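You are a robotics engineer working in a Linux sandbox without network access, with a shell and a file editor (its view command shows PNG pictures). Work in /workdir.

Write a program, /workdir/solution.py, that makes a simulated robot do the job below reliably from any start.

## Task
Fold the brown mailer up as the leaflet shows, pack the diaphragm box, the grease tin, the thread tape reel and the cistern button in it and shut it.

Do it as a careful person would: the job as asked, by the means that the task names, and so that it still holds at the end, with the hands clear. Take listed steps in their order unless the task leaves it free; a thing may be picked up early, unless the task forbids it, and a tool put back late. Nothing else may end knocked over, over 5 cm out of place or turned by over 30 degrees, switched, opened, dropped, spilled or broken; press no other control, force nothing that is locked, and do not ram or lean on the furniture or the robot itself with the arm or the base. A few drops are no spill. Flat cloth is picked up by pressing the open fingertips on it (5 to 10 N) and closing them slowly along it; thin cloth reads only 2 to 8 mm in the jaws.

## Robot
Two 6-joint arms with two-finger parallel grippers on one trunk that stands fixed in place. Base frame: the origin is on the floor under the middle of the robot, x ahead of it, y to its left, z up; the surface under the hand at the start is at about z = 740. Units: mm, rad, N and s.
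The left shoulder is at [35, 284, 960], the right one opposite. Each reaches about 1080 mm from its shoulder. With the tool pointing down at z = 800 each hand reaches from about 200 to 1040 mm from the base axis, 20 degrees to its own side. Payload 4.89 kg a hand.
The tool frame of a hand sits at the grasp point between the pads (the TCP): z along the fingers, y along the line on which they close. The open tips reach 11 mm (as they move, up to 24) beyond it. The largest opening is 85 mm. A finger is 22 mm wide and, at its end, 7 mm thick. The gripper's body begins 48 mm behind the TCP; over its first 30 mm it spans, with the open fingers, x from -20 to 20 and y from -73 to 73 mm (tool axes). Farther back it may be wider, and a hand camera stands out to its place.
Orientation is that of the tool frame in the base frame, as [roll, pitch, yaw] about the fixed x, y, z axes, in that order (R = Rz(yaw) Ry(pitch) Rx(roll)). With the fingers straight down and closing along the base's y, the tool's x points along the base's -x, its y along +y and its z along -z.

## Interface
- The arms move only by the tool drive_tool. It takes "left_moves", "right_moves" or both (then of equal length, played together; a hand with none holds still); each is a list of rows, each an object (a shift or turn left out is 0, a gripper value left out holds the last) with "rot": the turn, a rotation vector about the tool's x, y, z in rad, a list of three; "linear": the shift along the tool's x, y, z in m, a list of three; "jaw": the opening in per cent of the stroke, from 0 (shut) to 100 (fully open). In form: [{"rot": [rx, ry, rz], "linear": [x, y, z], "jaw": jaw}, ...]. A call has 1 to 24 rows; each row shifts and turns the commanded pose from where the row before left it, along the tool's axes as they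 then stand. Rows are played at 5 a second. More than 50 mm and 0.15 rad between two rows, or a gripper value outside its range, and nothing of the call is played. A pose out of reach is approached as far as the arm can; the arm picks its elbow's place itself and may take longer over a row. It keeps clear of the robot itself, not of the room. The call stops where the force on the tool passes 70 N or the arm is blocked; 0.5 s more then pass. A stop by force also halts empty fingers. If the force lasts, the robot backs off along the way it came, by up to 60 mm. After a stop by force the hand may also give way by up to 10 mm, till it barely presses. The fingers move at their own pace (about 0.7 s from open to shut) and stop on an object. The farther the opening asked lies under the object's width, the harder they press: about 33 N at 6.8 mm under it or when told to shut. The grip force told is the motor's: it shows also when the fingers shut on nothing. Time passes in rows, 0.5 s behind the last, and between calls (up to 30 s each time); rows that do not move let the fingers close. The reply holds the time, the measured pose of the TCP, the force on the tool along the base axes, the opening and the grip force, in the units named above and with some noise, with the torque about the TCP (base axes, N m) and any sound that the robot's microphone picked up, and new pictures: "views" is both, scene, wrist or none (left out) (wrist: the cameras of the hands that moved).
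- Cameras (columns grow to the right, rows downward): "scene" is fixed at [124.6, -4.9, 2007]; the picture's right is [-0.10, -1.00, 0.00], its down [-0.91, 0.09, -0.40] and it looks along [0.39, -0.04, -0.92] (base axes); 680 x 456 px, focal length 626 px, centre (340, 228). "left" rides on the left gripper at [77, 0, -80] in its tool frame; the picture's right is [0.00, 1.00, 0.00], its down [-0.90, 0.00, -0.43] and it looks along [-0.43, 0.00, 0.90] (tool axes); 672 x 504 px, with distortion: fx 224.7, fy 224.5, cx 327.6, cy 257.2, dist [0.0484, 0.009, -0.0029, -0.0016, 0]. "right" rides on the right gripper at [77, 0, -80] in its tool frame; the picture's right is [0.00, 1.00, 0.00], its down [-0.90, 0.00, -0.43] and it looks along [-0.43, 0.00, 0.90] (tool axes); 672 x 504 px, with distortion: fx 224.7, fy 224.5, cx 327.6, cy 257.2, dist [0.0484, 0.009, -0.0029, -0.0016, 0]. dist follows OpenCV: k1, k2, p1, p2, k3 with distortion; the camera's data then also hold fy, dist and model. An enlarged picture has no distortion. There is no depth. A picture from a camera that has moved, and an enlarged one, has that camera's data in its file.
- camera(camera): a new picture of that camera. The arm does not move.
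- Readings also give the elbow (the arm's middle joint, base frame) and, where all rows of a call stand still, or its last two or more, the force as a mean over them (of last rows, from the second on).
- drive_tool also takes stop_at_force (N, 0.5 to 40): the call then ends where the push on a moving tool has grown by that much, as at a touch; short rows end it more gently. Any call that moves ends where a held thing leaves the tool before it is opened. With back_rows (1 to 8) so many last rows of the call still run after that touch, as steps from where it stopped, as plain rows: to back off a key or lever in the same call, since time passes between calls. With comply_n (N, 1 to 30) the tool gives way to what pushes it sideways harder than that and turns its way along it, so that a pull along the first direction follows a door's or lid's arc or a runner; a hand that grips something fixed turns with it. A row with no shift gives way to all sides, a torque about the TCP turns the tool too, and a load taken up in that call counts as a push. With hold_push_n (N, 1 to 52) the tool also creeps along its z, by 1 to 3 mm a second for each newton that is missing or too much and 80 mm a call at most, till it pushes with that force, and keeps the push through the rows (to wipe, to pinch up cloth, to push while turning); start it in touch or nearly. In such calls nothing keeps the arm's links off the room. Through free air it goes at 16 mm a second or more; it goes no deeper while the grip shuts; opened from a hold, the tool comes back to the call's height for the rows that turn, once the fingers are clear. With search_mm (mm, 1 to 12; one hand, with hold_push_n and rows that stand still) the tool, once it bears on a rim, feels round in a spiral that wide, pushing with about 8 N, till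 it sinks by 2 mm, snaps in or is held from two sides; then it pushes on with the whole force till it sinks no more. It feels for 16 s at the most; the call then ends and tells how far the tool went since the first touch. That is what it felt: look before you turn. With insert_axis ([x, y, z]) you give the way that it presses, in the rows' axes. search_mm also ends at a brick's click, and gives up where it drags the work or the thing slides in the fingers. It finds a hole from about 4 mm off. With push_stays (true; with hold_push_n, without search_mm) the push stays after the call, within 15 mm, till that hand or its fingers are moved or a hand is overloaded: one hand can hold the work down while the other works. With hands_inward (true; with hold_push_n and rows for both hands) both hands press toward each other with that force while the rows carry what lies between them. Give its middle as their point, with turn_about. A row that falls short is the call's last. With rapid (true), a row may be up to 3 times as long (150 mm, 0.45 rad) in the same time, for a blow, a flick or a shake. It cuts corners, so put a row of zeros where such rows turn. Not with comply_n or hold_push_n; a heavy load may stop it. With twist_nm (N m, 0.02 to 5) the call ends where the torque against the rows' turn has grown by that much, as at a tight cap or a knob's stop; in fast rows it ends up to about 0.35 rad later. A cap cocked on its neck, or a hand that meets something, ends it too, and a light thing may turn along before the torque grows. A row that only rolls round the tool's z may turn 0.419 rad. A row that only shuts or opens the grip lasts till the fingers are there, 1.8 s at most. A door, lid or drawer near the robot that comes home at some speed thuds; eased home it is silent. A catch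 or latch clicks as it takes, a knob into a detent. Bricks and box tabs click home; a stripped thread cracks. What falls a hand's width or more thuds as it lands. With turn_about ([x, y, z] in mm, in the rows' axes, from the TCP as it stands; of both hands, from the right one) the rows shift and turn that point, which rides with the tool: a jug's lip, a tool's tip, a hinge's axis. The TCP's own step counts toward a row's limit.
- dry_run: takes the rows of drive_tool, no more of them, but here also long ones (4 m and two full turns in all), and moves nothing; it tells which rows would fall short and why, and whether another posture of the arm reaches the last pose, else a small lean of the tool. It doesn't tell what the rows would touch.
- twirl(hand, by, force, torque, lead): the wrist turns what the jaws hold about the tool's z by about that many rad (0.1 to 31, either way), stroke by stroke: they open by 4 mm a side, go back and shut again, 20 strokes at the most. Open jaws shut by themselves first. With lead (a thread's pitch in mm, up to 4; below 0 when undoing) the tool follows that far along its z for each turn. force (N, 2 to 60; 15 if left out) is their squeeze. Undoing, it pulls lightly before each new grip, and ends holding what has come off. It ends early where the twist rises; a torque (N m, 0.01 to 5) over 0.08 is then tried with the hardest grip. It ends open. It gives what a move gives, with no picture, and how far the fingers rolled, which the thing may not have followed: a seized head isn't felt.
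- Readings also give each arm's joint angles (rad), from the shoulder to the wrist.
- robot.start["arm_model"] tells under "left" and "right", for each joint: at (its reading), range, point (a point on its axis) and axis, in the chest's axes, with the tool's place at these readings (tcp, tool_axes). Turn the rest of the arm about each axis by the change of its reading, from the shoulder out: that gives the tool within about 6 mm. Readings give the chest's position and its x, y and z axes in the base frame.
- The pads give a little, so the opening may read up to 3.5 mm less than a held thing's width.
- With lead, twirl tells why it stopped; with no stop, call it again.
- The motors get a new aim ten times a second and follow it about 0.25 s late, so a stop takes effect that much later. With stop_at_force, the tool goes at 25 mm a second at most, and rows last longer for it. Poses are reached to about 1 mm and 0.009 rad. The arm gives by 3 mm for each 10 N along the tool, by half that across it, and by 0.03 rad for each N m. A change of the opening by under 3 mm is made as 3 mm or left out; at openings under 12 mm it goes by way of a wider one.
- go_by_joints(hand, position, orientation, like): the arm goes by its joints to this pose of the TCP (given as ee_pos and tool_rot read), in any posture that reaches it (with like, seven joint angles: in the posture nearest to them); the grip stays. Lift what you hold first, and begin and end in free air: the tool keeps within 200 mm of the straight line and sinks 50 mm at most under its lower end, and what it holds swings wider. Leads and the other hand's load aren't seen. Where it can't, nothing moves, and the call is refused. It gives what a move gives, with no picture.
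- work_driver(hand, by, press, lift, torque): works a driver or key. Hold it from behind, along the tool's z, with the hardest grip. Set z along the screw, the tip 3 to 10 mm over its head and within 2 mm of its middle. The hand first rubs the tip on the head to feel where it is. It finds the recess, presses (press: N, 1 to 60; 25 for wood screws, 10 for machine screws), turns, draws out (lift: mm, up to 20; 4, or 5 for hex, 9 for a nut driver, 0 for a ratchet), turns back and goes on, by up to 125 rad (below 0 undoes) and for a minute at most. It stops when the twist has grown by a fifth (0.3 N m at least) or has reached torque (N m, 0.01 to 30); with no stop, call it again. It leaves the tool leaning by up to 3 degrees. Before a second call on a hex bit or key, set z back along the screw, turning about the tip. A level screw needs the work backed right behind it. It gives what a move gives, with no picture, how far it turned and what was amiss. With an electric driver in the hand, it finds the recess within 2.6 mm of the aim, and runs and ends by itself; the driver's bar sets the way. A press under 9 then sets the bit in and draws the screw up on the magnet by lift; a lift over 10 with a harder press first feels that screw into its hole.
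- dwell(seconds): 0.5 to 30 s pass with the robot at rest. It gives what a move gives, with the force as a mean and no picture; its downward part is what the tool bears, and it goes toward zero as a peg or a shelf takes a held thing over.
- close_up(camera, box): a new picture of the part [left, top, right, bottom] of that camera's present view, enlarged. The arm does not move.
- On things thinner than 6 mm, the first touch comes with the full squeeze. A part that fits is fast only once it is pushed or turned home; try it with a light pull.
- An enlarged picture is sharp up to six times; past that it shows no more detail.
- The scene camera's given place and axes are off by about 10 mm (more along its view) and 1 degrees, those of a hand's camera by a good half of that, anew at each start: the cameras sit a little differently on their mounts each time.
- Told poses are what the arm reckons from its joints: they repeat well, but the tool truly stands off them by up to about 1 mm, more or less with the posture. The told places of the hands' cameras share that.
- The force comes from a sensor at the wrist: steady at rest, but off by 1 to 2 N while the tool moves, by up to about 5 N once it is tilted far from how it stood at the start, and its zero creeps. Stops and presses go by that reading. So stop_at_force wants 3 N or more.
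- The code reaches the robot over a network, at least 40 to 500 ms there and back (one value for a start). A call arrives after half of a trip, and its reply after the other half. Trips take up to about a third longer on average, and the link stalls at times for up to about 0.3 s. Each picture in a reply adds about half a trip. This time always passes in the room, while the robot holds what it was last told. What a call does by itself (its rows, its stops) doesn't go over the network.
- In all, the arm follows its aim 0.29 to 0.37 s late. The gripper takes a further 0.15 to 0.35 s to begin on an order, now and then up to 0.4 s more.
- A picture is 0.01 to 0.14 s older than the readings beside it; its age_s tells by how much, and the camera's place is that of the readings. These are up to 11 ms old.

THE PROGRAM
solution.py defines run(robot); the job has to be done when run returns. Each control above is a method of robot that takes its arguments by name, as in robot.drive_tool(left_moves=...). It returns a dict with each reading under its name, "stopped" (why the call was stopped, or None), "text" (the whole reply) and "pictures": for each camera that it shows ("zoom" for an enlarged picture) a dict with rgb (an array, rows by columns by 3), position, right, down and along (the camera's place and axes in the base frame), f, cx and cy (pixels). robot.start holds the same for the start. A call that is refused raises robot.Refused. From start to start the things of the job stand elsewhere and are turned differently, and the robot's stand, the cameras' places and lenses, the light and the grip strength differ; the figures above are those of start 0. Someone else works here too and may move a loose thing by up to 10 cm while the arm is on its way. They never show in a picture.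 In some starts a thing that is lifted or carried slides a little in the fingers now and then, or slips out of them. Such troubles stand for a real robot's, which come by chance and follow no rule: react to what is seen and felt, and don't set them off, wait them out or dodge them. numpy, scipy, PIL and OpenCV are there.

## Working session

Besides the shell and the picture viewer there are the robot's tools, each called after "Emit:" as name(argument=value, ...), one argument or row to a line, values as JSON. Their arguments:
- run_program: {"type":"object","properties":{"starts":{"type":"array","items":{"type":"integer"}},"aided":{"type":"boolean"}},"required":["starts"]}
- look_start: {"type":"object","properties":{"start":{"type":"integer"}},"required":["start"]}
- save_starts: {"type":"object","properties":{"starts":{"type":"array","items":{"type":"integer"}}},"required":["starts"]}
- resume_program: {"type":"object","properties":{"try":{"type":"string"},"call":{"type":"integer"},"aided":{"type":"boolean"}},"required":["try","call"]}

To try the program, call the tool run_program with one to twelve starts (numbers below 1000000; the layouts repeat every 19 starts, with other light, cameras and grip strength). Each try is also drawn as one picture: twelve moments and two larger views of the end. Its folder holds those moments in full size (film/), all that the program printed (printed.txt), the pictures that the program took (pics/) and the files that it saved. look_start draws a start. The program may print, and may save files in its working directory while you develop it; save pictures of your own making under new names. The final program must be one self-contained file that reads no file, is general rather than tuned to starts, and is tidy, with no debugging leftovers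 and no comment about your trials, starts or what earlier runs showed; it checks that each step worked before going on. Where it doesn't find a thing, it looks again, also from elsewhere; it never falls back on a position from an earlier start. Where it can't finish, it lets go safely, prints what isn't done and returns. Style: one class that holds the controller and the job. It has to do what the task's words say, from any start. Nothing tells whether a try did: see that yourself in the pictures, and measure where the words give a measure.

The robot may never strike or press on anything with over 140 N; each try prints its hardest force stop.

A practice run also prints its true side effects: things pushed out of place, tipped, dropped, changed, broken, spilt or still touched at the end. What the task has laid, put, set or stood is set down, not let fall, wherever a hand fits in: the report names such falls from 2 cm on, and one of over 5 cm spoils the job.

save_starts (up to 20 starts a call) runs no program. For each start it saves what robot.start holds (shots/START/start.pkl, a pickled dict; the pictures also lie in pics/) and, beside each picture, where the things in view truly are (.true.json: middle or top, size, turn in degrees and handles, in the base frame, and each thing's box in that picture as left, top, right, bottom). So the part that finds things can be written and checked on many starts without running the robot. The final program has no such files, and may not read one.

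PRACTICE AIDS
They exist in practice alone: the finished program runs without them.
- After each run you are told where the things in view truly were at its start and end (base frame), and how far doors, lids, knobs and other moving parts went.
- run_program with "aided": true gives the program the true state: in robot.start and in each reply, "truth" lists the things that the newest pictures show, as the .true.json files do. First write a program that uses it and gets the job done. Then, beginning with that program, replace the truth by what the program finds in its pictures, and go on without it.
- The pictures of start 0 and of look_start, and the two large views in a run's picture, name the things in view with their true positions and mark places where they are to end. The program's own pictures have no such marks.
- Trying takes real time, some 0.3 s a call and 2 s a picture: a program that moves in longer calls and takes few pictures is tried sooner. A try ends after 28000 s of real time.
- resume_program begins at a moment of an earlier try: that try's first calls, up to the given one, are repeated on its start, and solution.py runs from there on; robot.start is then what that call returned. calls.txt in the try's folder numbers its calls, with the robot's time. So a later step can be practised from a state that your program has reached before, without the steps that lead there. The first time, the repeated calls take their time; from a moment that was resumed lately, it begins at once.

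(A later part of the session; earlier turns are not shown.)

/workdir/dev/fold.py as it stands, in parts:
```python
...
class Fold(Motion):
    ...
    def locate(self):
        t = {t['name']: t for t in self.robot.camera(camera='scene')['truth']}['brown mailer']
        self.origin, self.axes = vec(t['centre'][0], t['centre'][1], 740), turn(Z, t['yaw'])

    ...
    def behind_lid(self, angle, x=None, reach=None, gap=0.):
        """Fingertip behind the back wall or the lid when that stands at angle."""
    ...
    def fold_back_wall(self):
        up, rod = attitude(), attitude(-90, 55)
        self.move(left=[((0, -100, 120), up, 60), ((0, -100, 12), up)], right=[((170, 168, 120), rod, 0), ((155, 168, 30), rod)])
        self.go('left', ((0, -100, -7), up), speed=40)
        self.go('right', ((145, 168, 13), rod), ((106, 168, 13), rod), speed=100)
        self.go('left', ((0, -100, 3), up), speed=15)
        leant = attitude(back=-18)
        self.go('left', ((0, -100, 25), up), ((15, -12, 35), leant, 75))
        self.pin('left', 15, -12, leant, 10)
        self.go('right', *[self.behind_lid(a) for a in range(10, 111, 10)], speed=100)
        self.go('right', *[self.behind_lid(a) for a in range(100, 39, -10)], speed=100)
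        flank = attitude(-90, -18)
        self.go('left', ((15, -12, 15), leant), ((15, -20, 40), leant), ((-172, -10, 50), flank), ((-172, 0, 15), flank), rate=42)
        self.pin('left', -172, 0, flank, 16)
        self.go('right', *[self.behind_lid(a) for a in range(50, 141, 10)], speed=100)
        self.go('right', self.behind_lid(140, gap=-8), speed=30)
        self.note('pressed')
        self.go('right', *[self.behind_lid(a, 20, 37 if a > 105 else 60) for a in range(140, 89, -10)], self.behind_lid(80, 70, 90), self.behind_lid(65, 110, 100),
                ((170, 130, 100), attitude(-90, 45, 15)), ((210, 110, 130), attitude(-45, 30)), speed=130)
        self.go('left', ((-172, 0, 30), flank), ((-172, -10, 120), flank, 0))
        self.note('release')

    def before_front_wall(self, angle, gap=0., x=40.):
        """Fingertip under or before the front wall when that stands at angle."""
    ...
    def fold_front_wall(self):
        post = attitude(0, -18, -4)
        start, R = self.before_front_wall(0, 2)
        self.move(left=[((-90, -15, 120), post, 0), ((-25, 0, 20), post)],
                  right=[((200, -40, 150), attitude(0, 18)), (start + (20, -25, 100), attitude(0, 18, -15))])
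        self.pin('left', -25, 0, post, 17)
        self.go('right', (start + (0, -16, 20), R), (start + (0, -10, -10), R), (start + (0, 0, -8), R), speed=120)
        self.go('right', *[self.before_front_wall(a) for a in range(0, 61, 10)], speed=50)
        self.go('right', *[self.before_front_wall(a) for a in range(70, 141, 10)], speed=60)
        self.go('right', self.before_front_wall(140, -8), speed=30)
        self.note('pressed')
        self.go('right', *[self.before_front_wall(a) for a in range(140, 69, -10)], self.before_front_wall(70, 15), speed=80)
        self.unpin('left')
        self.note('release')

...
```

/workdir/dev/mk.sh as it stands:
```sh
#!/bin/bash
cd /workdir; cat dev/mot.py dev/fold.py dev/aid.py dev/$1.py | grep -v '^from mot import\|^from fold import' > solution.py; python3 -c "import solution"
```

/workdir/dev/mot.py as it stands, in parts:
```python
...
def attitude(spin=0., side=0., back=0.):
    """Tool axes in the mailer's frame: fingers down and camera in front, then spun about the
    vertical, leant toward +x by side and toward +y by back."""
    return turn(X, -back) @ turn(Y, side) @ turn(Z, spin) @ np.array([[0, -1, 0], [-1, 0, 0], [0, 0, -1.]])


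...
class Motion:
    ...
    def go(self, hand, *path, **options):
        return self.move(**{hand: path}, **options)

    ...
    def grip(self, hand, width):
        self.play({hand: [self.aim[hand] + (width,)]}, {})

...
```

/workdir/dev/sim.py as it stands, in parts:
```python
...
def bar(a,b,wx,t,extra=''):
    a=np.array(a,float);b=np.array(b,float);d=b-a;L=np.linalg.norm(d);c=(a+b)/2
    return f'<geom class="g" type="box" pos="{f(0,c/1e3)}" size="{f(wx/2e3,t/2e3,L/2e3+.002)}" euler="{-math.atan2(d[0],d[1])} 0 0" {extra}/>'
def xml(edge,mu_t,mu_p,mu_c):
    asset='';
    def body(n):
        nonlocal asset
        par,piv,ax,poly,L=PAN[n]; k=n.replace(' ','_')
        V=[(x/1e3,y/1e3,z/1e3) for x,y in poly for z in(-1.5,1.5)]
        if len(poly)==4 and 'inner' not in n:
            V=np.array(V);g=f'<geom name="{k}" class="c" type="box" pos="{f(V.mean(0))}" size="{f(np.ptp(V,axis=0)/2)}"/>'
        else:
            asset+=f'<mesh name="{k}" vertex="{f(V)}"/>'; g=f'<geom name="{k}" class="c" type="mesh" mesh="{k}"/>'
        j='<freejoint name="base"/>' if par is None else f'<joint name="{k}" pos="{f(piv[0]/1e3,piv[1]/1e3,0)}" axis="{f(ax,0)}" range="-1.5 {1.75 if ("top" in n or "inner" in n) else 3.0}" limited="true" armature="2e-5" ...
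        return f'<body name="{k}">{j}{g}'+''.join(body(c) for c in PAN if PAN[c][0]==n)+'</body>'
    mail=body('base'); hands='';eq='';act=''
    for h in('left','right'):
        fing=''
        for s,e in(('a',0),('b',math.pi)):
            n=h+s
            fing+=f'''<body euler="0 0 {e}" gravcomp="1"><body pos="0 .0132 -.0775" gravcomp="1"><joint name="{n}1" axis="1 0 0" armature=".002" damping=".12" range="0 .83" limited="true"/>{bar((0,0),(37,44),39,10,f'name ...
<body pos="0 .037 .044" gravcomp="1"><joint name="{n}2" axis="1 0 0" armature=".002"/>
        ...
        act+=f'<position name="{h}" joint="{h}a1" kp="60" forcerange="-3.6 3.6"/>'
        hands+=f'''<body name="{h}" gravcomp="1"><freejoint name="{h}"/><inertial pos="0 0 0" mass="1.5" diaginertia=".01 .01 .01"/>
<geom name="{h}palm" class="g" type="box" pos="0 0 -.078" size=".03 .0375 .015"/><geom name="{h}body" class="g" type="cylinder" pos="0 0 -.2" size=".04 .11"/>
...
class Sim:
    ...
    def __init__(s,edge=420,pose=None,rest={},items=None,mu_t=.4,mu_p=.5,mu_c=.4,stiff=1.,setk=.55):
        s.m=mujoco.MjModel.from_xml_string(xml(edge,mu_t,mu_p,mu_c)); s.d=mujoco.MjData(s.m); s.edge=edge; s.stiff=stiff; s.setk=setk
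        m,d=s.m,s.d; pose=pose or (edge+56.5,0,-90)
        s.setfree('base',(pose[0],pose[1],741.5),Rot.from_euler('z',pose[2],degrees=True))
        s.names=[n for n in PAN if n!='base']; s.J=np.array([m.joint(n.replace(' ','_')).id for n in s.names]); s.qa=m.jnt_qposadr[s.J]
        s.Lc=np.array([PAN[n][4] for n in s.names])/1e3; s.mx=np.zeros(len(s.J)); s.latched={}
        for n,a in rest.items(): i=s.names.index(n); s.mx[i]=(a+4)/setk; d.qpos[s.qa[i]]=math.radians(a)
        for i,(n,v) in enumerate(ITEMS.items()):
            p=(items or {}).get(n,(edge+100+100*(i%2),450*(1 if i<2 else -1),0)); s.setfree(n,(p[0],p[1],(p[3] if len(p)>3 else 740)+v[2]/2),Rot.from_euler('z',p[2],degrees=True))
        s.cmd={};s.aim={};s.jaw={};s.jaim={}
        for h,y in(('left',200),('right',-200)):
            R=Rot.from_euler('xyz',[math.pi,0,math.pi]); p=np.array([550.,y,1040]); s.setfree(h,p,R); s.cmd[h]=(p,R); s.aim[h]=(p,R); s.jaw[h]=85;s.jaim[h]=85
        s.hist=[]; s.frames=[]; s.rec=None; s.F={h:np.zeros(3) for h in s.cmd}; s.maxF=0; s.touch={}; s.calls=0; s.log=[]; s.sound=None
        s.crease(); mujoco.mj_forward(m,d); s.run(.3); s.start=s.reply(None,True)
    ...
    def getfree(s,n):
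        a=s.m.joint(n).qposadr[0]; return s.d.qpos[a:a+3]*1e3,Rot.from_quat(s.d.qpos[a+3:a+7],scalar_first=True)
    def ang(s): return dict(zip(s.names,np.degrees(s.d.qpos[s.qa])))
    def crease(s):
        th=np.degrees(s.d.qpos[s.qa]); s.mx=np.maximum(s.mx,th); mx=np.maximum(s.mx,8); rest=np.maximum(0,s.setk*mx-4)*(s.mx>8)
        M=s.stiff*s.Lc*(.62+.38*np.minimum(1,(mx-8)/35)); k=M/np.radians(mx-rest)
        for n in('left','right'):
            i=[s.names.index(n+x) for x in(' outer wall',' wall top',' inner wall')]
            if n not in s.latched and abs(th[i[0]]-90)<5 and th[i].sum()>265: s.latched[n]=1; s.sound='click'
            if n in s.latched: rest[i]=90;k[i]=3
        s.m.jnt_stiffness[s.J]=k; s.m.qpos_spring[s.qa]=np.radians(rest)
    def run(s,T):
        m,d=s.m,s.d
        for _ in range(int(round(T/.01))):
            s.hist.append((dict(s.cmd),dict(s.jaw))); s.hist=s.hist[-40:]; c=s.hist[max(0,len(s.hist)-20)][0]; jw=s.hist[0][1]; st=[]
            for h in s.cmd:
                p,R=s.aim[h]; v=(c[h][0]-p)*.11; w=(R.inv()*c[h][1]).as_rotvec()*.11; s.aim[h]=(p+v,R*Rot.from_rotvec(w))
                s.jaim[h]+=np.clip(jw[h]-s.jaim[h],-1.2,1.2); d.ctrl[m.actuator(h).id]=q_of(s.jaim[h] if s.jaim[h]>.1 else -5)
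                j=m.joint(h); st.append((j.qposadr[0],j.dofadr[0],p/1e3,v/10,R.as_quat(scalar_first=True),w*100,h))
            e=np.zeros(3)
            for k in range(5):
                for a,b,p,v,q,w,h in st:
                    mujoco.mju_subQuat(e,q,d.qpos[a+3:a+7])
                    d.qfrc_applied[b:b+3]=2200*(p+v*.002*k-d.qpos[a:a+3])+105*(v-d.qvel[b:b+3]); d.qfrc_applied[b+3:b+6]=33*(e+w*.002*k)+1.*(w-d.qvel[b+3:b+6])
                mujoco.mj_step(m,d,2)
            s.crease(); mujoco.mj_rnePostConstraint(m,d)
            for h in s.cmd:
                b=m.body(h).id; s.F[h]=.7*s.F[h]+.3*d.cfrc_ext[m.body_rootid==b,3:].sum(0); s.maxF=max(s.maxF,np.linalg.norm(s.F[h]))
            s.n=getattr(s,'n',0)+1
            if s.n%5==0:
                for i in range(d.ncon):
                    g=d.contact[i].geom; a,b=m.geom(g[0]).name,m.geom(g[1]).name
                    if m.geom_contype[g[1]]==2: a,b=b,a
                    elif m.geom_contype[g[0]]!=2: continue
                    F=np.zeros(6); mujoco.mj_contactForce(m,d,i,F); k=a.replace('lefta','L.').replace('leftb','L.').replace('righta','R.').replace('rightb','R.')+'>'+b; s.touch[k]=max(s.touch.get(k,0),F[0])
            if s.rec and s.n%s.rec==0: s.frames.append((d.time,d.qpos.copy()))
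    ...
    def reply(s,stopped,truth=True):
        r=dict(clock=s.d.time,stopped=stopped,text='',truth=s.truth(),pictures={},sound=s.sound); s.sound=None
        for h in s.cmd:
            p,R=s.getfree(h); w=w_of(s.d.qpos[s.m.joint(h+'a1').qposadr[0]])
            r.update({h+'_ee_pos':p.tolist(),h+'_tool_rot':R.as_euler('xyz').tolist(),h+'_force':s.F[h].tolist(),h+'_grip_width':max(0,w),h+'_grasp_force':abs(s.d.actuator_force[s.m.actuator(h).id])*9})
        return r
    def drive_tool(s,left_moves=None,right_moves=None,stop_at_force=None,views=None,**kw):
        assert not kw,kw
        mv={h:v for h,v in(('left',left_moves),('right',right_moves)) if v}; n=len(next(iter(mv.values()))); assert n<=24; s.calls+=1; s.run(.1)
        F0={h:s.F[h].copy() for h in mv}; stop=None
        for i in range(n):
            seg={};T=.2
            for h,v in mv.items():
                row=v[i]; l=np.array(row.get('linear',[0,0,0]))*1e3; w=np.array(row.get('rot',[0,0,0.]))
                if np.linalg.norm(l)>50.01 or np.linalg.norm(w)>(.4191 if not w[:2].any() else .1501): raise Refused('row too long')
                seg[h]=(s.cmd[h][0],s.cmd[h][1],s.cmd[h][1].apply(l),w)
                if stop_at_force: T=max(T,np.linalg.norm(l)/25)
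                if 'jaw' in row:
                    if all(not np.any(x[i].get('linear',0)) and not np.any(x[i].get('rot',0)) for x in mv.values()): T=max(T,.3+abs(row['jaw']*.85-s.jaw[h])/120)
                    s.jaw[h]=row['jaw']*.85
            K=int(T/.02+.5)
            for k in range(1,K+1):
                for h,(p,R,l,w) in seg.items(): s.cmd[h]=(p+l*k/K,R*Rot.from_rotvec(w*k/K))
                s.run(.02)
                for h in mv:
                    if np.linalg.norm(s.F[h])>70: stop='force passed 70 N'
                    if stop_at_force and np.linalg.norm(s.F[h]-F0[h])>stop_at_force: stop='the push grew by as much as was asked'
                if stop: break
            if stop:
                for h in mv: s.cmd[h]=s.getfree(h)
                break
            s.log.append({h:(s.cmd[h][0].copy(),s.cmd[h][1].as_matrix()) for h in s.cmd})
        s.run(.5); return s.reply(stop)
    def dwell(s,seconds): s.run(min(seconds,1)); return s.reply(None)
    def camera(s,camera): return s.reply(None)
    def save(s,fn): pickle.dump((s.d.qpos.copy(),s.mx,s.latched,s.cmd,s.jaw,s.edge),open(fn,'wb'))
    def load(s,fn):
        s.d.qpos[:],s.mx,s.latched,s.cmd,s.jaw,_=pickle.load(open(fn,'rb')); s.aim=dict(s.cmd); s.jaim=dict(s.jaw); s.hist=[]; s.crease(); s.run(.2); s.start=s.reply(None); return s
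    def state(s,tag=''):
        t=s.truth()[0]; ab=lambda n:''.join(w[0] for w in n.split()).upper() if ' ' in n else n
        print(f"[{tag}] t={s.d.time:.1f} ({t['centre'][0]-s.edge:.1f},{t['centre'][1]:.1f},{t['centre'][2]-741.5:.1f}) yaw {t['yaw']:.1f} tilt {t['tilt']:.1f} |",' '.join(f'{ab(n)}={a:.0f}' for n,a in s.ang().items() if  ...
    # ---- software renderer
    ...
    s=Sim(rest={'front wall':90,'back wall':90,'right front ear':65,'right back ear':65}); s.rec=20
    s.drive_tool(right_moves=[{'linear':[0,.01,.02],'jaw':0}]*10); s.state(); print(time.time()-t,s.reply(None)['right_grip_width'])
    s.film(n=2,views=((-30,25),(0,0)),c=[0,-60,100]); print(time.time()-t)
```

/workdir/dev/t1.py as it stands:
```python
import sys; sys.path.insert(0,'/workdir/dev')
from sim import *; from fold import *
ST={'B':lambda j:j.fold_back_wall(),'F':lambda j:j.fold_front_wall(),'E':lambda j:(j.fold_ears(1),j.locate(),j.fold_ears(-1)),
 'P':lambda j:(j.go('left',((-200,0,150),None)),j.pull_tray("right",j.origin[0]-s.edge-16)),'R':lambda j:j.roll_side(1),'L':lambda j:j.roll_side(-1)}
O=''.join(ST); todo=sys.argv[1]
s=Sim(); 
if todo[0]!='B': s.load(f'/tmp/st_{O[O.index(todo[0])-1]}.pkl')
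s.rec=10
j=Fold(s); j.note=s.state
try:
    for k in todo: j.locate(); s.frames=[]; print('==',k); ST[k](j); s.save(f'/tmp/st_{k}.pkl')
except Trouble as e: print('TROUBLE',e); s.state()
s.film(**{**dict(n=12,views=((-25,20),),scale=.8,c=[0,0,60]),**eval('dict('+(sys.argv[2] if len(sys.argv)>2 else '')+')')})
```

Emit:
resume_program(
  try="020_start18",
  call=36,
  aided=true,
)

```text
start 18: the program ran to its end; ended at 136 s after 26 calls; force stops 0; side effects: none; picture: runs/022_start18/film.png
truly, at the start (base frame, mm): brown mailer middle [656.0, 37.0, 741.0], turned -76.0 degrees; diaphragm box middle [865.0, 408.0, 749.0], turned -35.0 degrees; brown mailer inside top [660.0, 38.0, 743.0], turned -76.0 degrees; grease tin middle [636.0, 511.0, 749.0], turned -24.0 degrees; thread tape reel middle [636.0, -249.0, 748.0], turned 114.0 degrees; cistern button middle [795.0, -183.0, 749.0], turned -34.0 degrees; brown mailer right inner wall middle [696.0, -130.0, 741.0], turned to 0.0 degrees (shut 90.0, open 0.0); brown mailer right wall top middle [690.0, -104.0, 741.0], turned to 0.0 degrees (shut 90.0, open 0.0); brown mailer right outer wall middle [684.0, -77.0, 741.0], turned to -0.0 degrees (shut 90.0, open 0.0); brown mailer right front ear middle [606.0, -93.0, 741.0], turned to -0.0 degrees (shut 90.0, open 0.0); brown mailer right back ear middle [760.0, -56.0, 741.0], turned to 0.0 degrees (shut 90.0, open 0.0); brown mailer left inner wall middle [615.0, 204.0, 741.0], turned to 0.0 degrees (shut 90.0, open 0.0); brown mailer front wall middle [578.0, 18.0, 741.0], turned to 0.0 degrees (shut 90.0, open 0.0); brown mailer left wall top middle [621.0, 177.0, 741.0], turned to 0.0 degrees (shut 90.0, open 0.0); brown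 mailer right lid wing middle [836.0, -21.0, 741.0], turned to 0.0 degrees (shut 90.0, open 0.0); brown mailer back wall middle [734.0, 56.0, 741.0], turned to -0.0 degrees (shut 90.0, open 0.0)
truly, at the end (base frame, mm): brown mailer middle [580.0, 44.0, 741.0], turned -87.0 degrees; diaphragm box middle [865.0, 408.0, 749.0], turned -35.0 degrees; brown mailer inside top [584.0, 44.0, 743.0], turned -87.0 degrees; grease tin middle [636.0, 511.0, 749.0], turned -24.0 degrees; thread tape reel middle [636.0, -249.0, 748.0], turned 114.0 degrees; cistern button middle [795.0, -183.0, 749.0], turned -34.0 degrees; brown mailer front wall middle [525.0, 41.0, 765.0], turned to 92.7 degrees (shut 90.0, open 0.0); brown mailer right front ear middle [514.0, -68.0, 765.0], turned to -39.5 degrees (shut 90.0, open 0.0); brown mailer lid middle [672.0, 48.0, 838.0], turned to 0.8 degrees (shut 90.0, open 0.0); brown mailer back wall middle [645.0, 47.0, 764.0], turned to 69.4 degrees (shut 90.0, open 0.0); brown mailer left lid wing middle [668.0, 147.0, 840.0], turned to 0.0 degrees (shut 90.0, open 0.0); brown mailer left back ear middle [640.0, 161.0, 763.0], turned to -1.0 degrees (shut 90.0, open 0.0); brown mailer left outer wall middle [575.0, 161.0, 742.0], turned to 0.3 degrees (shut 90.0, open 0.0); brown mailer left front ear middle [504.0, 149.0, 765.0], turned to -39.5 degrees (shut 90.0, open 0.0); brown mailer right outer wall middle [586.0, -74.0, 742.0], turned to 0.3 degrees (shut 90.0, open 0.0); brown mailer tuck flap middle [698.0, 49.0, 909.0], turned to -0.0 degrees (shut 90.0, open 0.0)
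truly, parts that move: brown mailer right inner wall turns from 90 (shut) to 0 (open) degrees: 0 at the start, 0 to 0 on the way, 0 at the end; brown mailer right wall top turns from 90 (shut) to 0 (open) degrees: 0 at the start, 0 to 0 on the way, -0 at the end; brown mailer right outer wall turns from 90 (shut) to 0 (open) degrees: -0 at the start, -0 to 0.3 on the way, 0.3 at the end; brown mailer right front ear turns from 90 (shut) to 0 (open) degrees: -0 at the start, -78.9 to -0 on the way, -39.5 at the end; brown mailer right back ear turns from 90 (shut) to 0 (open) degrees: 0 at the start, -4.7 to 0 on the way, -0.9 at the end; brown mailer left inner wall turns from 90 (shut) to 0 (open) degrees: 0 at the start, 0 to 0.5 on the way, 0.5 at the end; brown mailer front wall turns from 90 (shut) to 0 (open) degrees: 0 at the start, -2.9 to 161.7 on the way, 92.7 at the end; brown mailer left wall top turns from 90 (shut) to 0 (open) degrees: 0 at the start, -0.5 to 0 on the way, -0.5 at the end
[(140, 10)] t=85 (59,43,741) -88 0 | BW=70 FW=142 LFE=-17 RFE=-17 | -1,-4,32 2,-5,6
[release] t=88 (59,43,741) -88 0 | BW=70 FW=84 LFE=-6 RFE=-6 | -2,-4,33 0,-1,0
[(140, 25)] t=117 (60,43,741) -88 0 | BW=70 FW=142 LFE=-17 RFE=-17 | -1,-2,32 1,-4,5
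[release] t=120 (60,43,741) -88 0 | BW=70 FW=85 LFE=-5 RFE=-5 | -1,-2,32 1,-1,0
[(156, 0)] t=124 (61,43,741) -88 0 | BW=69 FW=152 LFE=-47 RFE=-47 | -1,2,31 3,-14,13
[release] t=127 (61,43,741) -88 0 | BW=69 FW=88 LFE=-26 RFE=-26 | -0,1,31 0,-1,1
[(172, 0)] t=131 (62,43,741) -88 0 | BW=69 FW=162 LFE=-79 RFE=-79 | -1,4,29 5,-21,30
[release] t=134 (62,43,741) -87 0 | BW=69 FW=93 LFE=-40 RFE=-40 | -0,2,31 1,-1,1
```

```bash
cd /workdir
python3 - <<'E'
import re
s=open('/workdir/dev/sim.py').read()
a=s.index("            fing+=f'''<body euler"); b=s.index("        hands+=f'''")
s=s[:a]+'''            fing+=f\'\'\'<body euler="0 0 {e}" gravcomp="1"><body pos="0 .0306 -.0835" gravcomp="1"><joint name="{n}1" axis="1 0 0" armature=".005" damping=".1" range="0 .82" limited="true" solreflimit=".005 1" solimplimit=".95 .99 .001"/>{bar((0,0),(31.5,-4.1),18,11,f'name="{n}drv"')}
<body name="{n}coup" pos="0 .0315 -.0041" gravcomp="1"><joint name="{n}3" axis="1 0 0" armature=".001" range="-1.57 0" limited="true" solreflimit=".005 1" solimplimit=".95 .99 .001"/>{bar((0,0),(6.1,47.6),18,11,f'name="{n}coup"')}</body></body>
<body pos="0 .0132 -.0775" gravcomp="1"><joint name="{n}4" axis="1 0 0" armature=".001" stiffness=".05" springref="2.62" damping=".00125" range="-.297 .82" limited="true"/>{bar((0,0),(37,44),39,10,f'name="{n}link"')}
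<body name="{n}fol" pos="0 .037 .044" gravcomp="1"><joint name="{n}2" axis="1 0 0" armature=".001" range="-.873 .873" limited="true" solreflimit=".005 1" solimplimit=".95 .99 .001"/>
<geom name="{n}pad" class="g" type="box" pos="0 -.00375 .02575" size=".011 .00375 .01875" rgba=".2 .2 .25 1" conaffinity="{8 if s=='a' else 0}" contype="{2 if s=='a' else 10}"/>{bar((0,0),(18,-6.5),27,11,f'name="{n}fol"')}{bar((1,3),(1,17),20,6,f'name="{n}fol2"')}</body></body></body>\'\'\'
            eq+=f'<connect anchor="0 .018 -.0065" body1="{n}fol" body2="{n}coup" solimp=".95 .99 .001" solref=".005 1"/>'
        eq+=f'<joint joint1="{h}b1" joint2="{h}a1" solref=".004 1" solimp=".99 .999 .001"/>'
        act+=f'<position name="{h}" joint="{h}a1" kp="60" forcerange="-3.6 3.6"/>'
'''+s[b:]
a=s.index("    def crease(s):"); b=s.index("        for n in('left','right'):")
s=s[:a]+'''    def crease(s,dt=.01):
        th=np.degrees(s.d.qpos[s.qa]); s.mx=np.maximum(s.mx,th); mx=np.maximum(s.mx,8); quick=np.maximum(0,.53*mx-4-4*np.minimum(1,mx/100))*(s.mx>8)
        s.cr=np.maximum(s.cr,quick); s.cr+=dt/4*np.maximum(0,.62*th-8-s.cr); rest=s.cr.copy()
        M=s.stiff*s.Lc*(.62+.38*np.minimum(1,(mx-8)/35)); k=M/np.radians(mx-quick); s.m.dof_frictionloss[s.m.jnt_dofadr[s.J]]=.065*M
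'''+s[b:]
s=s.replace("s.latched={}\n","s.latched={}; s.cr=s.mx*0\n").replace("s.mx[i]=(a+4)/setk;","s.mx[i]=(a+8)/.53;")
s=s.replace("(s.d.qpos.copy(),s.mx,s.latched","(s.d.qpos.copy(),s.mx,s.cr,s.latched").replace("s.d.qpos[:],s.mx,s.latched","s.d.qpos[:],s.mx,s.cr,s.latched")
s=s.replace("s.run(min(seconds,1)); return","s.run(min(seconds,1)); s.crease(2*max(0,min(2,(seconds-1)/4.2))); return")
s=s.replace("if m.geom_contype[g[1]]==2: a,b=b,a\n                    elif m.geom_contype[g[0]]!=2: continue","if 'pad' in a and 'pad' in b: continue\n                    if m.geom_contype[g[1]]&2: a,b=b,a\n                    elif not m.geom_contype[g[0]]&2: continue")
s=s.replace('''damping="{L*2e-5}" solreflimit=".004 1"/>''','''damping="{L*2e-5}" frictionloss=".001" solreffriction=".004 1" solimpfriction=".999 .9999 .001" solreflimit=".004 1"/>''')
s=s.replace("' '.join(f'{k}:{v:.0f}' for k,v in s.touch.items() if v>.05))","' '.join(f'{k}:{v:.0f}' for k,v in s.touch.items() if v>.05),f'CURL {s.curl:.0f}' if s.curl>3 else ''); s.curl=0")
s=s.replace("s.hist=[]; s.frames=[];","s.curl=0; s.hist=[]; s.frames=[];")
s=s.replace("            if s.n%5==0:\n","            if s.n%5==0:\n                s.curl=max(s.curl,*[-math.degrees(d.qpos[m.joint(h+x+'3').qposadr[0]]) for h in s.cmd for x in 'ab'])\n")
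open('/workdir/dev/sim.py','w').write(s)
E
grep -n "class=\"g\"><geom" dev/sim.py | head -2; cat > /tmp/t.py <<'E'
import sys; sys.path.insert(0,'/workdir/dev')
from sim import *; from fold import *
import time; t=time.time()
s=Sim(); j=Fold(s); j.locate()
for w in (60,30,10,0): j.grip('right',w); print(w,s.reply(None)['right_grip_width'],s.reply(None)['right_grasp_force'])
for w in (0,20,40,75):
  j.go('right',((400,200,30),attitude(),w))
  for z in (-3,-8,-16): j.go('right',((400,200,z),attitude()),speed=30); s.state((w,z))
print(time.time()-t)
E
python3 /tmp/t.py
```

```text
65:<default class="g"><geom mass=".01" friction="{mu_p}" priority="2" rgba=".4 .4 .4 1" contype="2" conaffinity="0"/></default></default>
60 59.54666036890794 2.3252180738491504
30 29.551501683139257 2.1390186203307096
10 9.593955370896838 1.8972204545763276
0 0.7264134916462908 27.085227369646276
[(0, -3)] t=9.0 (56.5,0.0,-0.0) yaw -90.0 tilt 0.0 |  | F [0. 0. 0.] [-0.  -0.   6.6] | R.pad>table:2 
[(0, -8)] t=9.8 (56.5,0.0,-0.0) yaw -90.0 tilt 0.0 |  | F [0. 0. 0.] [-0.   0.  17.6] | R.pad>table:4 
[(0, -16)] t=10.8 (56.5,0.0,-0.0) yaw -90.0 tilt 0.0 |  | F [0. 0. 0.] [-0.   0.  35.2] | R.pad>table:9 
[(20, -3)] t=13.6 (56.5,0.0,-0.0) yaw -90.0 tilt 0.0 |  | F [0. 0. 0.] [0.  0.  6.5] | R.pad>table:9 
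[(20, -8)] t=14.4 (56.5,0.0,-0.0) yaw -90.0 tilt 0.0 |  | F [0. 0. 0.] [ 0.   0.  17.5] | R.pad>table:4 
[(20, -16)] t=15.4 (56.5,0.0,-0.0) yaw -90.0 tilt 0.0 |  | F [0. 0. 0.] [ 0.  -0.  34.9] | R.pad>table:9 
[(40, -3)] t=18.2 (56.5,0.0,-0.0) yaw -90.0 tilt 0.0 |  | F [0. 0. 0.] [-0.   0.   6.6] | R.pad>table:9 
[(40, -8)] t=19.0 (56.5,0.0,-0.0) yaw -90.0 tilt 0.0 |  | F [0. 0. 0.] [ 0.   0.  16.9] | R.pad>table:4 
[(40, -16)] t=20.0 (56.5,0.0,-0.0) yaw -90.0 tilt 0.0 |  | F [0. 0. 0.] [-0.   0.1  4.4] | R.pad>table:6 CURL 24
[(75, -3)] t=22.8 (56.5,0.0,-0.0) yaw -90.0 tilt 0.0 |  | F [0. 0. 0.] [-0.   0.   6.5] | R.pad>table:2 CURL 22
[(75, -8)] t=23.6 (56.5,0.0,-0.0) yaw -90.0 tilt 0.0 |  | F [0. 0. 0.] [ 0.  -0.2  5.3] | R.pad>table:4 CURL 8
[(75, -16)] t=24.6 (56.5,0.0,-0.0) yaw -90.0 tilt 0.0 |  | F [0. 0. 0.] [-0.   0.   4.6] | R.pad>table:3 CURL 15
3.9805896282196045
```

```bash
cd /workdir; python3 - <<'E'
s=open('dev/fold.py').read()
s=s.replace("""        self.go('right', self.behind_lid(140, gap=-8), speed=30)
""","""        self.go('right', self.behind_lid(140, gap=-10), speed=30)
        self.robot.dwell(seconds=9)
""").replace("""        self.go('right', self.before_front_wall(140, -8), speed=30)
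""","""        self.go('right', self.before_front_wall(140, -10), speed=30)
        self.robot.dwell(seconds=9)
""")
open('dev/fold.py','w').write(s)
E
time python3 dev/t1.py BFEPR
```

```text
== B
[pressed] t=29.5 (1.6,20.6,19.3) yaw -59.9 tilt 19.6 | BW=19 RLW=13 | F [ 0.2 -0.   3.8] [ 0. -0.  0.] | L.pad>front_wall:1 R.pad>right_lid_wing:5 L.pad>base:7 R.fol2>right_lid_wing:2 R.fol>right_lid_wing:3 L.fol>back_wall:2 L.pad>left_lid_wing:7 L.pad>left_back_ear:7 L.pad>table:4 CURL 19
[release] t=36.3 (-2.1,17.3,0.2) yaw -59.5 tilt 0.2 | BW=19 RLW=13 | F [0. 0. 0.] [0. 0. 0.] | L.pad>table:2 L.pad>left_lid_wing:2 L.pad>left_back_ear:1 CURL 16
== F
[pressed] t=50.7 (-5.2,17.4,-7.9) yaw -73.3 tilt 60.9 | BW=20 RLW=13 | F [-9.2 -0.   5. ] [-0.6 -0.   0.4] | L.pad>base:10 leftpalm>back_wall:1 rightpalm>right_inner_wall:1 rightpalm>right_wall_top:1 rightpalm>right_outer_wall:2 
[release] t=54.3 (-201.4,6.9,-2048.9) yaw -73.7 tilt 80.1 | BW=21 RLW=12 | F [-0. -0. -0.] [0. 0. 0.] | L.pad>base:10 rightpalm>right_outer_wall:1 rightpalm>right_wall_top:1 rightpalm>right_inner_wall:1 leftpalm>back_wall:1 
== E
[front ear] t=61.1 (-2342.2,-10.5,-271193.1) yaw 13.3 tilt 38.3 | BW=21 RLW=13 | F [-0. -0. -0.] [-0. -0.  0.] |  
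[back ear] t=67.7 (-4423.7,-28.5,-966210.1) yaw -78.6 tilt 53.5 | BW=21 RLW=13 | F [-0. -0.  0.] [ 0. -0.  0.] |  
[ears] t=71.5 (-5566.9,36.7,-1560181.3) yaw 153.3 tilt 20.2 | BW=21 RLW=13 | F [-0. -0.  0.] [-0.  0.  0.] |  
[front ear] t=111.3 (-17984.9,-155.4,-16293195.3) yaw -27.5 tilt 89.6 | BW=22 RLW=13 | F [ 0.  0. -0.] [-0. -0.  0.] |  
[back ear] t=117.9 (-20078.1,-214.9,-20238453.5) yaw 23.0 tilt 14.2 | BW=22 RLW=13 | F [ 0. -0.  0.] [-0.  0. -0.] |  
[ears] t=121.7 (-21326.7,-156.8,-22703789.0) yaw -129.9 tilt 50.3 | BW=22 RLW=13 | F [-0. -0. -0.] [-0. -0.  0.] |  
== P
== R
[upright] t=2243.9 (-684760.1,-7338.7,-23529909849.7) yaw -152.7 tilt 30.2 | BW=22 RLW=14 | F [-0.  0. -0.] [-0.  0.  0.] |  
[level] t=2246.1 (-685407.0,-7396.6,-23577203291.5) yaw -51.7 tilt 88.1 | BW=22 RLW=14 | F [-0.  0.  0.] [-0.  0.  0.] |  
[down] t=2247.9 (-685938.6,-7393.9,-23615933158.8) yaw 92.0 tilt 13.4 | BW=22 RLW=14 | F [ 0. -0. -0.] [-0.  0.  0.] |  
[28] t=2248.9 (-686264.7,-7369.7,-23637463471.5) yaw 112.8 tilt 57.1 | BW=22 RLW=14 | F [ 0. -0.  0.] [-0.  0.  0.] |  
[16] t=2249.9 (-686634.2,-7358.7,-23659003633.8) yaw 71.8 tilt 104.1 | BW=22 RLW=14 | F [ 0. -0. -0.] [-0.  0.  0.] |  
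[pinched] t=2251.7 (-687209.9,-7455.1,-23698663187.5) yaw -7.0 tilt 36.1 | BW=22 RLW=14 | F [ 0. -0.  0.] [-0.  0. -0.] |  
[side] t=2254.3 (-687982.5,-7433.4,-23753896823.9) yaw 141.4 tilt 111.0 | BW=22 RLW=14 | F [ 0.  0. -0.] [-0.  0. -0.] |  
real	4m14.675s
user	4m14.192s
sys	0m0.328s
```

```bash
cd /workdir; python3 - <<'E'
import cv2,numpy as np
a=cv2.imread('runs/020_start18/pics/029_zoom.png'); b=cv2.imread('runs/020_start18/film/02_28s.png'); print(a.shape,b.shape)
b=cv2.resize(b[100:300,220:460],(int(240*a.shape[0]/200),a.shape[0]),interpolation=cv2.INTER_CUBIC)
cv2.imwrite('/tmp/a.png',np.hstack([a,b]))
E
cat runs/019_start18/printed.txt | head; cat runs/017_start18/printed.txt | tail -12
```

```text
(456, 680, 3) (400, 640, 3)
[seesaw] t=14 (54,42,754) -90 13 | FW=-3 | -0,0,2 0,-2,1
[pinned] t=20 (56,42,741) -90 0 | BW=11 lid=6 RLW=12 | -1,1,17 1,-1,-0
[110] t=24 (56,43,741) -90 0 | BW=106 lid=6 RLW=14 | -2,0,18 1,1,1
[back] t=28 (56,43,741) -90 0 | BW=49 RLW=14 | -2,0,18 1,-2,1
   TEXT stopped in row 3 (left hand): the held thing left the tool; the commanded pose is now the measured one
[pin 2] t=35 (55,43,742) -90 0 | BW=48 RLW=14 | 1,-2,24 0,-2,1
[140] t=40 (55,43,741) -90 0 | BW=134 RLW=14 | 1,-2,25 1,0,3
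[165] t=41 (54,43,741) -90 0 | BW=142 LBE=-9 RBE=-9 RLW=14 | 1,-2,25 1,10,20
[pressed] t=42 (54,43,741) -90 0 | BW=148 LBE=-22 RBE=-22 RLW=14 | 1,-2,24 3,6,37
   TEXT stopped in row 3 (left hand): the held thing left the tool; the commanded pose is now the measured one
blank [78.3 15.1  0. ] -76.0
blank [0.5 2.  0. ] -90.0
[seesaw] t=14 (56,42,747) -90 6 | FW=-3 | 0,0,2 1,-2,2
[on finger] t=16 (55,45,749) -88 8 | FW=-2 | -0,-0,-0 1,-2,1
[pinned] t=20 (55,46,741) -88 0 | BW=9 lid=5 RLW=10 | -2,-0,13 1,-2,-0
[110] t=24 (55,46,741) -88 0 | BW=94 lid=8 RLW=41 | -2,0,13 3,0,0
[back] t=27 (55,46,741) -88 0 | BW=41 RLW=18 | -2,-0,13 0,-2,1
   TEXT stopped in row 3 (left hand): the held thing left the tool; the commanded pose is now the measured one
TROUBLE stopped in row 3 (left hand): the held thing left the tool; the commanded pose is now the measured one
[x] t=28 (55,46,741) -88 0 | BW=41 RLW=18 | -0,-0,-0 0,-2,1
```

View /tmp/a.png

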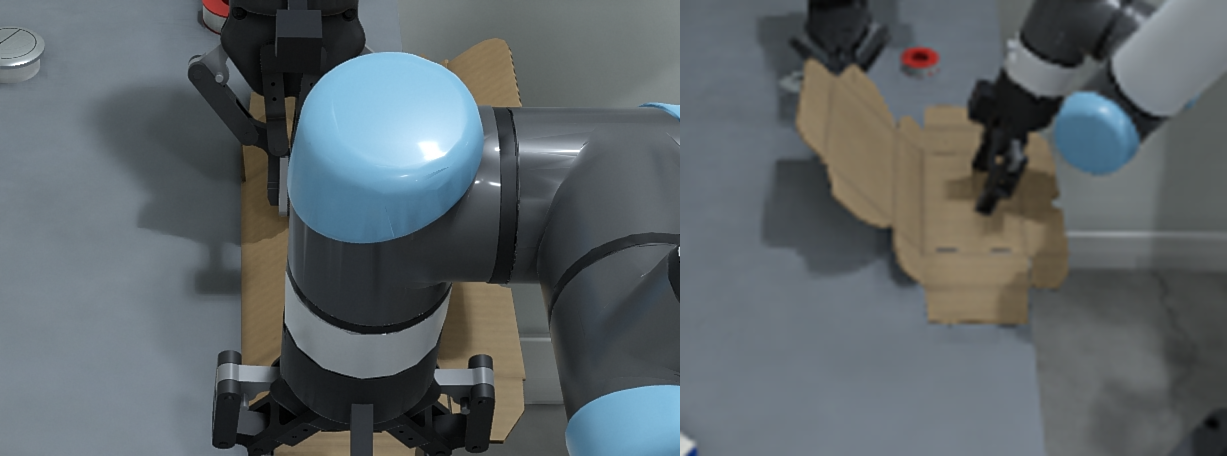

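```bash
cd /workdir; sed -i 's/stiffness=".05" springref="2.62"/stiffness=".2" springref="2.62"/; s/forcerange="-3.6 3.6"/forcerange="-4.4 4.4"/; s/kp="60"/kp="120"/' dev/sim.py
python3 - <<'E'
s=open('/workdir/dev/sim.py').read()
s=s.replace("        s.run(.5); return s.reply(stop)","        s.run(.5)\n        if s.getfree('base')[0][2]<650: raise RuntimeError('tray fell')\n        return s.reply(stop)")
s=s.replace("abs(s.d.actuator_force[s.m.actuator(h).id])*9","max(0,s.d.actuator_force[s.m.actuator(h).id]-.8)*7.5")
open('/workdir/dev/sim.py','w').write(s)
E
sed -i 's/except Trouble as e/except (Trouble,RuntimeError) as e/' dev/t1.py
python3 /tmp/t.py | cut -c1-150; time timeout 200 python3 dev/t1.py BFEPR
```

```text
60 59.215481278192726 0.0
30 29.167393086149282 0.0
10 9.317762975060784 0.0
0 0.029206977313817717 27.000000000000004
[(0, -3)] t=9.0 (56.5,0.0,-0.0) yaw -90.0 tilt 0.0 |  | F [0. 0. 0.] [-0.  -0.   6.5] | R.pad>table:2 
[(0, -8)] t=9.8 (56.5,0.0,-0.0) yaw -90.0 tilt 0.0 |  | F [0. 0. 0.] [-0.  -0.  17.6] | R.pad>table:4 
[(0, -16)] t=10.8 (56.5,0.0,-0.0) yaw -90.0 tilt 0.0 |  | F [0. 0. 0.] [-0.  -0.  35.1] | R.pad>table:9 
[(20, -3)] t=13.6 (56.5,0.0,-0.0) yaw -90.0 tilt 0.0 |  | F [0. 0. 0.] [0.  0.  6.5] | R.pad>table:9 
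[(20, -8)] t=14.4 (56.5,0.0,-0.0) yaw -90.0 tilt 0.0 |  | F [0. 0. 0.] [ 0.   0.  17.5] | R.pad>table:4 
[(20, -16)] t=15.4 (56.5,0.0,-0.0) yaw -90.0 tilt 0.0 |  | F [0. 0. 0.] [ 0.   0.  35.1] | R.pad>table:9 
[(40, -3)] t=18.2 (56.5,0.0,-0.0) yaw -90.0 tilt 0.0 |  | F [0. 0. 0.] [-0.   0.   6.7] | R.pad>table:9 
[(40, -8)] t=19.0 (56.5,0.0,-0.0) yaw -90.0 tilt 0.0 |  | F [0. 0. 0.] [-0.   0.  17.7] | R.pad>table:4 
[(40, -16)] t=20.0 (56.5,0.0,-0.0) yaw -90.0 tilt 0.0 |  | F [0. 0. 0.] [-0.   0.  35.2] | R.pad>table:9 
[(75, -3)] t=22.8 (56.5,0.0,-0.0) yaw -90.0 tilt 0.0 |  | F [0. 0. 0.] [-0.  0.  7.] | R.pad>table:9 
[(75, -8)] t=23.6 (56.5,0.0,-0.0) yaw -90.0 tilt 0.0 |  | F [0. 0. 0.] [-0.   0.  17.9] | R.pad>table:4 
[(75, -16)] t=24.6 (56.5,0.0,-0.0) yaw -90.0 tilt 0.0 |  | F [0. 0. 0.] [-0.   0.  33.2] | R.pad>table:8 
4.000521421432495
== B
[pressed] t=29.5 (46.2,2.1,-0.0) yaw -92.2 tilt 0.0 | BW=138 lid=4 RBE=-4 RLW=13 LBE=-4 | F [-0.1  0.1 20.3] [ 3.7 -0.3  7.1] | L.pad>front_wall:1 R.pad>right_lid_wing:3 L.pad>base:6 R.fol2>right_lid_wing:2 R.pad>lid:4 L.pad>left_inner_wall:17 R.coup>right_lid_wing:5 R.pad>back_wall:9 CURL 9
[release] t=36.3 (43.5,2.2,-0.0) yaw -93.0 tilt 0.0 | BW=81 lid=4 RLW=12 | F [ 0. -0.  0.] [ 0. -0. -0.] | R.pad>back_wall:8 L.pad>left_inner_wall:10 R.coup>lid:1 CURL 9
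== F
[pressed] t=49.9 (45.8,2.0,-0.2) yaw -92.3 tilt 0.1 | FW=144 BW=80 lid=3 RFE=-7 RLW=12 LFE=-7 | F [ 1.  -0.6 35.6] [-6.2  0.1  9. ] | L.pad>base:36 R.pad>front_wall:12 
[release] t=53.5 (46.0,2.1,-0.0) yaw -92.2 tilt 0.0 | FW=85 BW=80 lid=3 RLW=12 | F [-0. -0.  0.] [-0. -0. -0.] | L.pad>base:36 R.pad>front_wall:11 
== E
[front ear] t=59.9 (46.1,2.2,-0.1) yaw -92.1 tilt 0.0 | FW=79 BW=80 lid=3 RFE=154 RLW=12 | F [ 0.   0.2 20.7] [ 0.8 -1.   0.2] | L.pad>base:21 R.pad>right_front_ear:2 
[back ear] t=66.5 (46.0,2.5,-0.1) yaw -92.2 tilt 0.0 | FW=79 BW=74 lid=3 RFE=80 RBE=150 RLW=12 | F [ 0.   0.4 20.7] [-0.8 -0.9  0.3] | L.pad>base:21 R.pad>right_front_ear:1 R.pad>right_back_ear:2 
[ears] t=70.3 (46.0,2.5,-0.0) yaw -92.2 tilt 0.0 | FW=79 BW=74 lid=3 RFE=80 RBE=78 RLW=12 | F [-0. -0.  0.] [ 0. -0. -0.] | L.pad>base:21 R.pad>right_back_ear:1 
[front ear] t=76.7 (46.1,2.3,-0.1) yaw -92.2 tilt 0.0 | FW=79 BW=74 lid=3 RFE=79 RBE=78 RLW=12 LFE=154 | F [0.9 1.  0.1] [-0.   0.2 20.8] | R.pad>base:21 L.pad>left_front_ear:2 
[back ear] t=83.3 (45.9,2.1,-0.1) yaw -92.2 tilt 0.0 | FW=79 BW=74 lid=3 RFE=79 RBE=78 RLW=12 LFE=80 LBE=150 | F [-0.7  1.1  0.2] [-0.  -0.1 20.7] | R.pad>base:21 L.pad>left_front_ear:1 L.pad>left_back_ear:2 
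[ears] t=87.1 (46.0,2.1,-0.0) yaw -92.2 tilt 0.0 | FW=79 BW=74 lid=3 RFE=79 RBE=78 RLW=12 LFE=80 LBE=78 | F [ 0.  0. -0.] [-0.  0.  0.] | R.pad>base:21 L.pad>left_back_ear:1 
== P
== R
[upright] t=102.7 (14.4,3.6,-0.2) yaw -92.1 tilt 0.1 | FW=77 BW=75 lid=3 RFE=88 RBE=88 RLW=12 ROW=85 RWT=6 RIW=5 LFE=79 LBE=74 | F [ 0.1  0.2 29. ] [-0.5 -1.5 -0.3] | R.link>front_wall:0 L.pad>base:29 L.coup>left_back_ear:0 R.fol2>right_inner_wall:1 R.pad>right_inner_wall:2 
[level] t=104.9 (14.4,3.9,-0.2) yaw -92.1 tilt 0.1 | FW=78 BW=75 lid=3 RFE=97 RBE=98 RLW=12 ROW=92 RWT=53 RIW=31 LFE=79 LBE=74 | F [-0.   0.5 29. ] [-0.  -0.8  3.8] | L.pad>base:29 R.pad>right_inner_wall:4 
[down] t=106.7 (14.4,3.8,-0.2) yaw -92.1 tilt 0.1 | FW=79 BW=78 lid=3 RFE=89 RBE=89 RLW=12 ROW=87 RWT=63 RIW=81 LFE=79 LBE=74 | F [-0.1 -0.2 29. ] [0.1 2.6 1.1] | L.pad>base:29 R.pad>right_inner_wall:5 
[28] t=107.7 (14.4,3.4,-0.2) yaw -92.1 tilt 0.1 | FW=80 BW=79 lid=3 RFE=89 RBE=89 RLW=12 ROW=88 RWT=60 RIW=99 LFE=79 LBE=74 | F [-0.1 -0.6 29. ] [ 0.1  3.6 -1. ] | L.pad>base:29 R.pad>right_inner_wall:5 R.pad>right_outer_wall:1 
[16] t=108.7 (14.4,3.1,-0.2) yaw -92.1 tilt 0.1 | FW=81 BW=81 lid=3 RFE=89 RBE=89 RLW=12 ROW=89 RWT=74 RIW=100 LFE=79 LBE=74 | F [-0.1 -0.6 29. ] [ 0.   1.3 -0.1] | L.pad>base:29 R.pad>right_inner_wall:5 R.pad>right_outer_wall:3 
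[pinched] t=110.5 (14.4,3.2,-0.2) yaw -92.1 tilt 0.1 | FW=84 BW=84 lid=3 RFE=89 RBE=89 RLW=12 ROW=90 RWT=91 RIW=91 LFE=79 LBE=74 | F [-0.  -0.1 29. ] [-0.1 -0.6  0.4] | L.pad>base:29 R.pad>right_outer_wall:13 R.pad>right_inner_wall:13 
[side] t=113.1 (14.4,3.2,-0.0) yaw -92.1 tilt 0.0 | FW=84 BW=84 lid=3 RFE=89 RBE=89 RLW=12 ROW=90 RWT=90 RIW=90 LFE=79 LBE=74 | F [-0. -0. -0.] [-0. -0.  0.] | L.pad>base:29 R.pad>right_outer_wall:13 R.pad>right_inner_wall:11 
real	0m17.150s
user	0m17.285s
sys	0m0.056s
```

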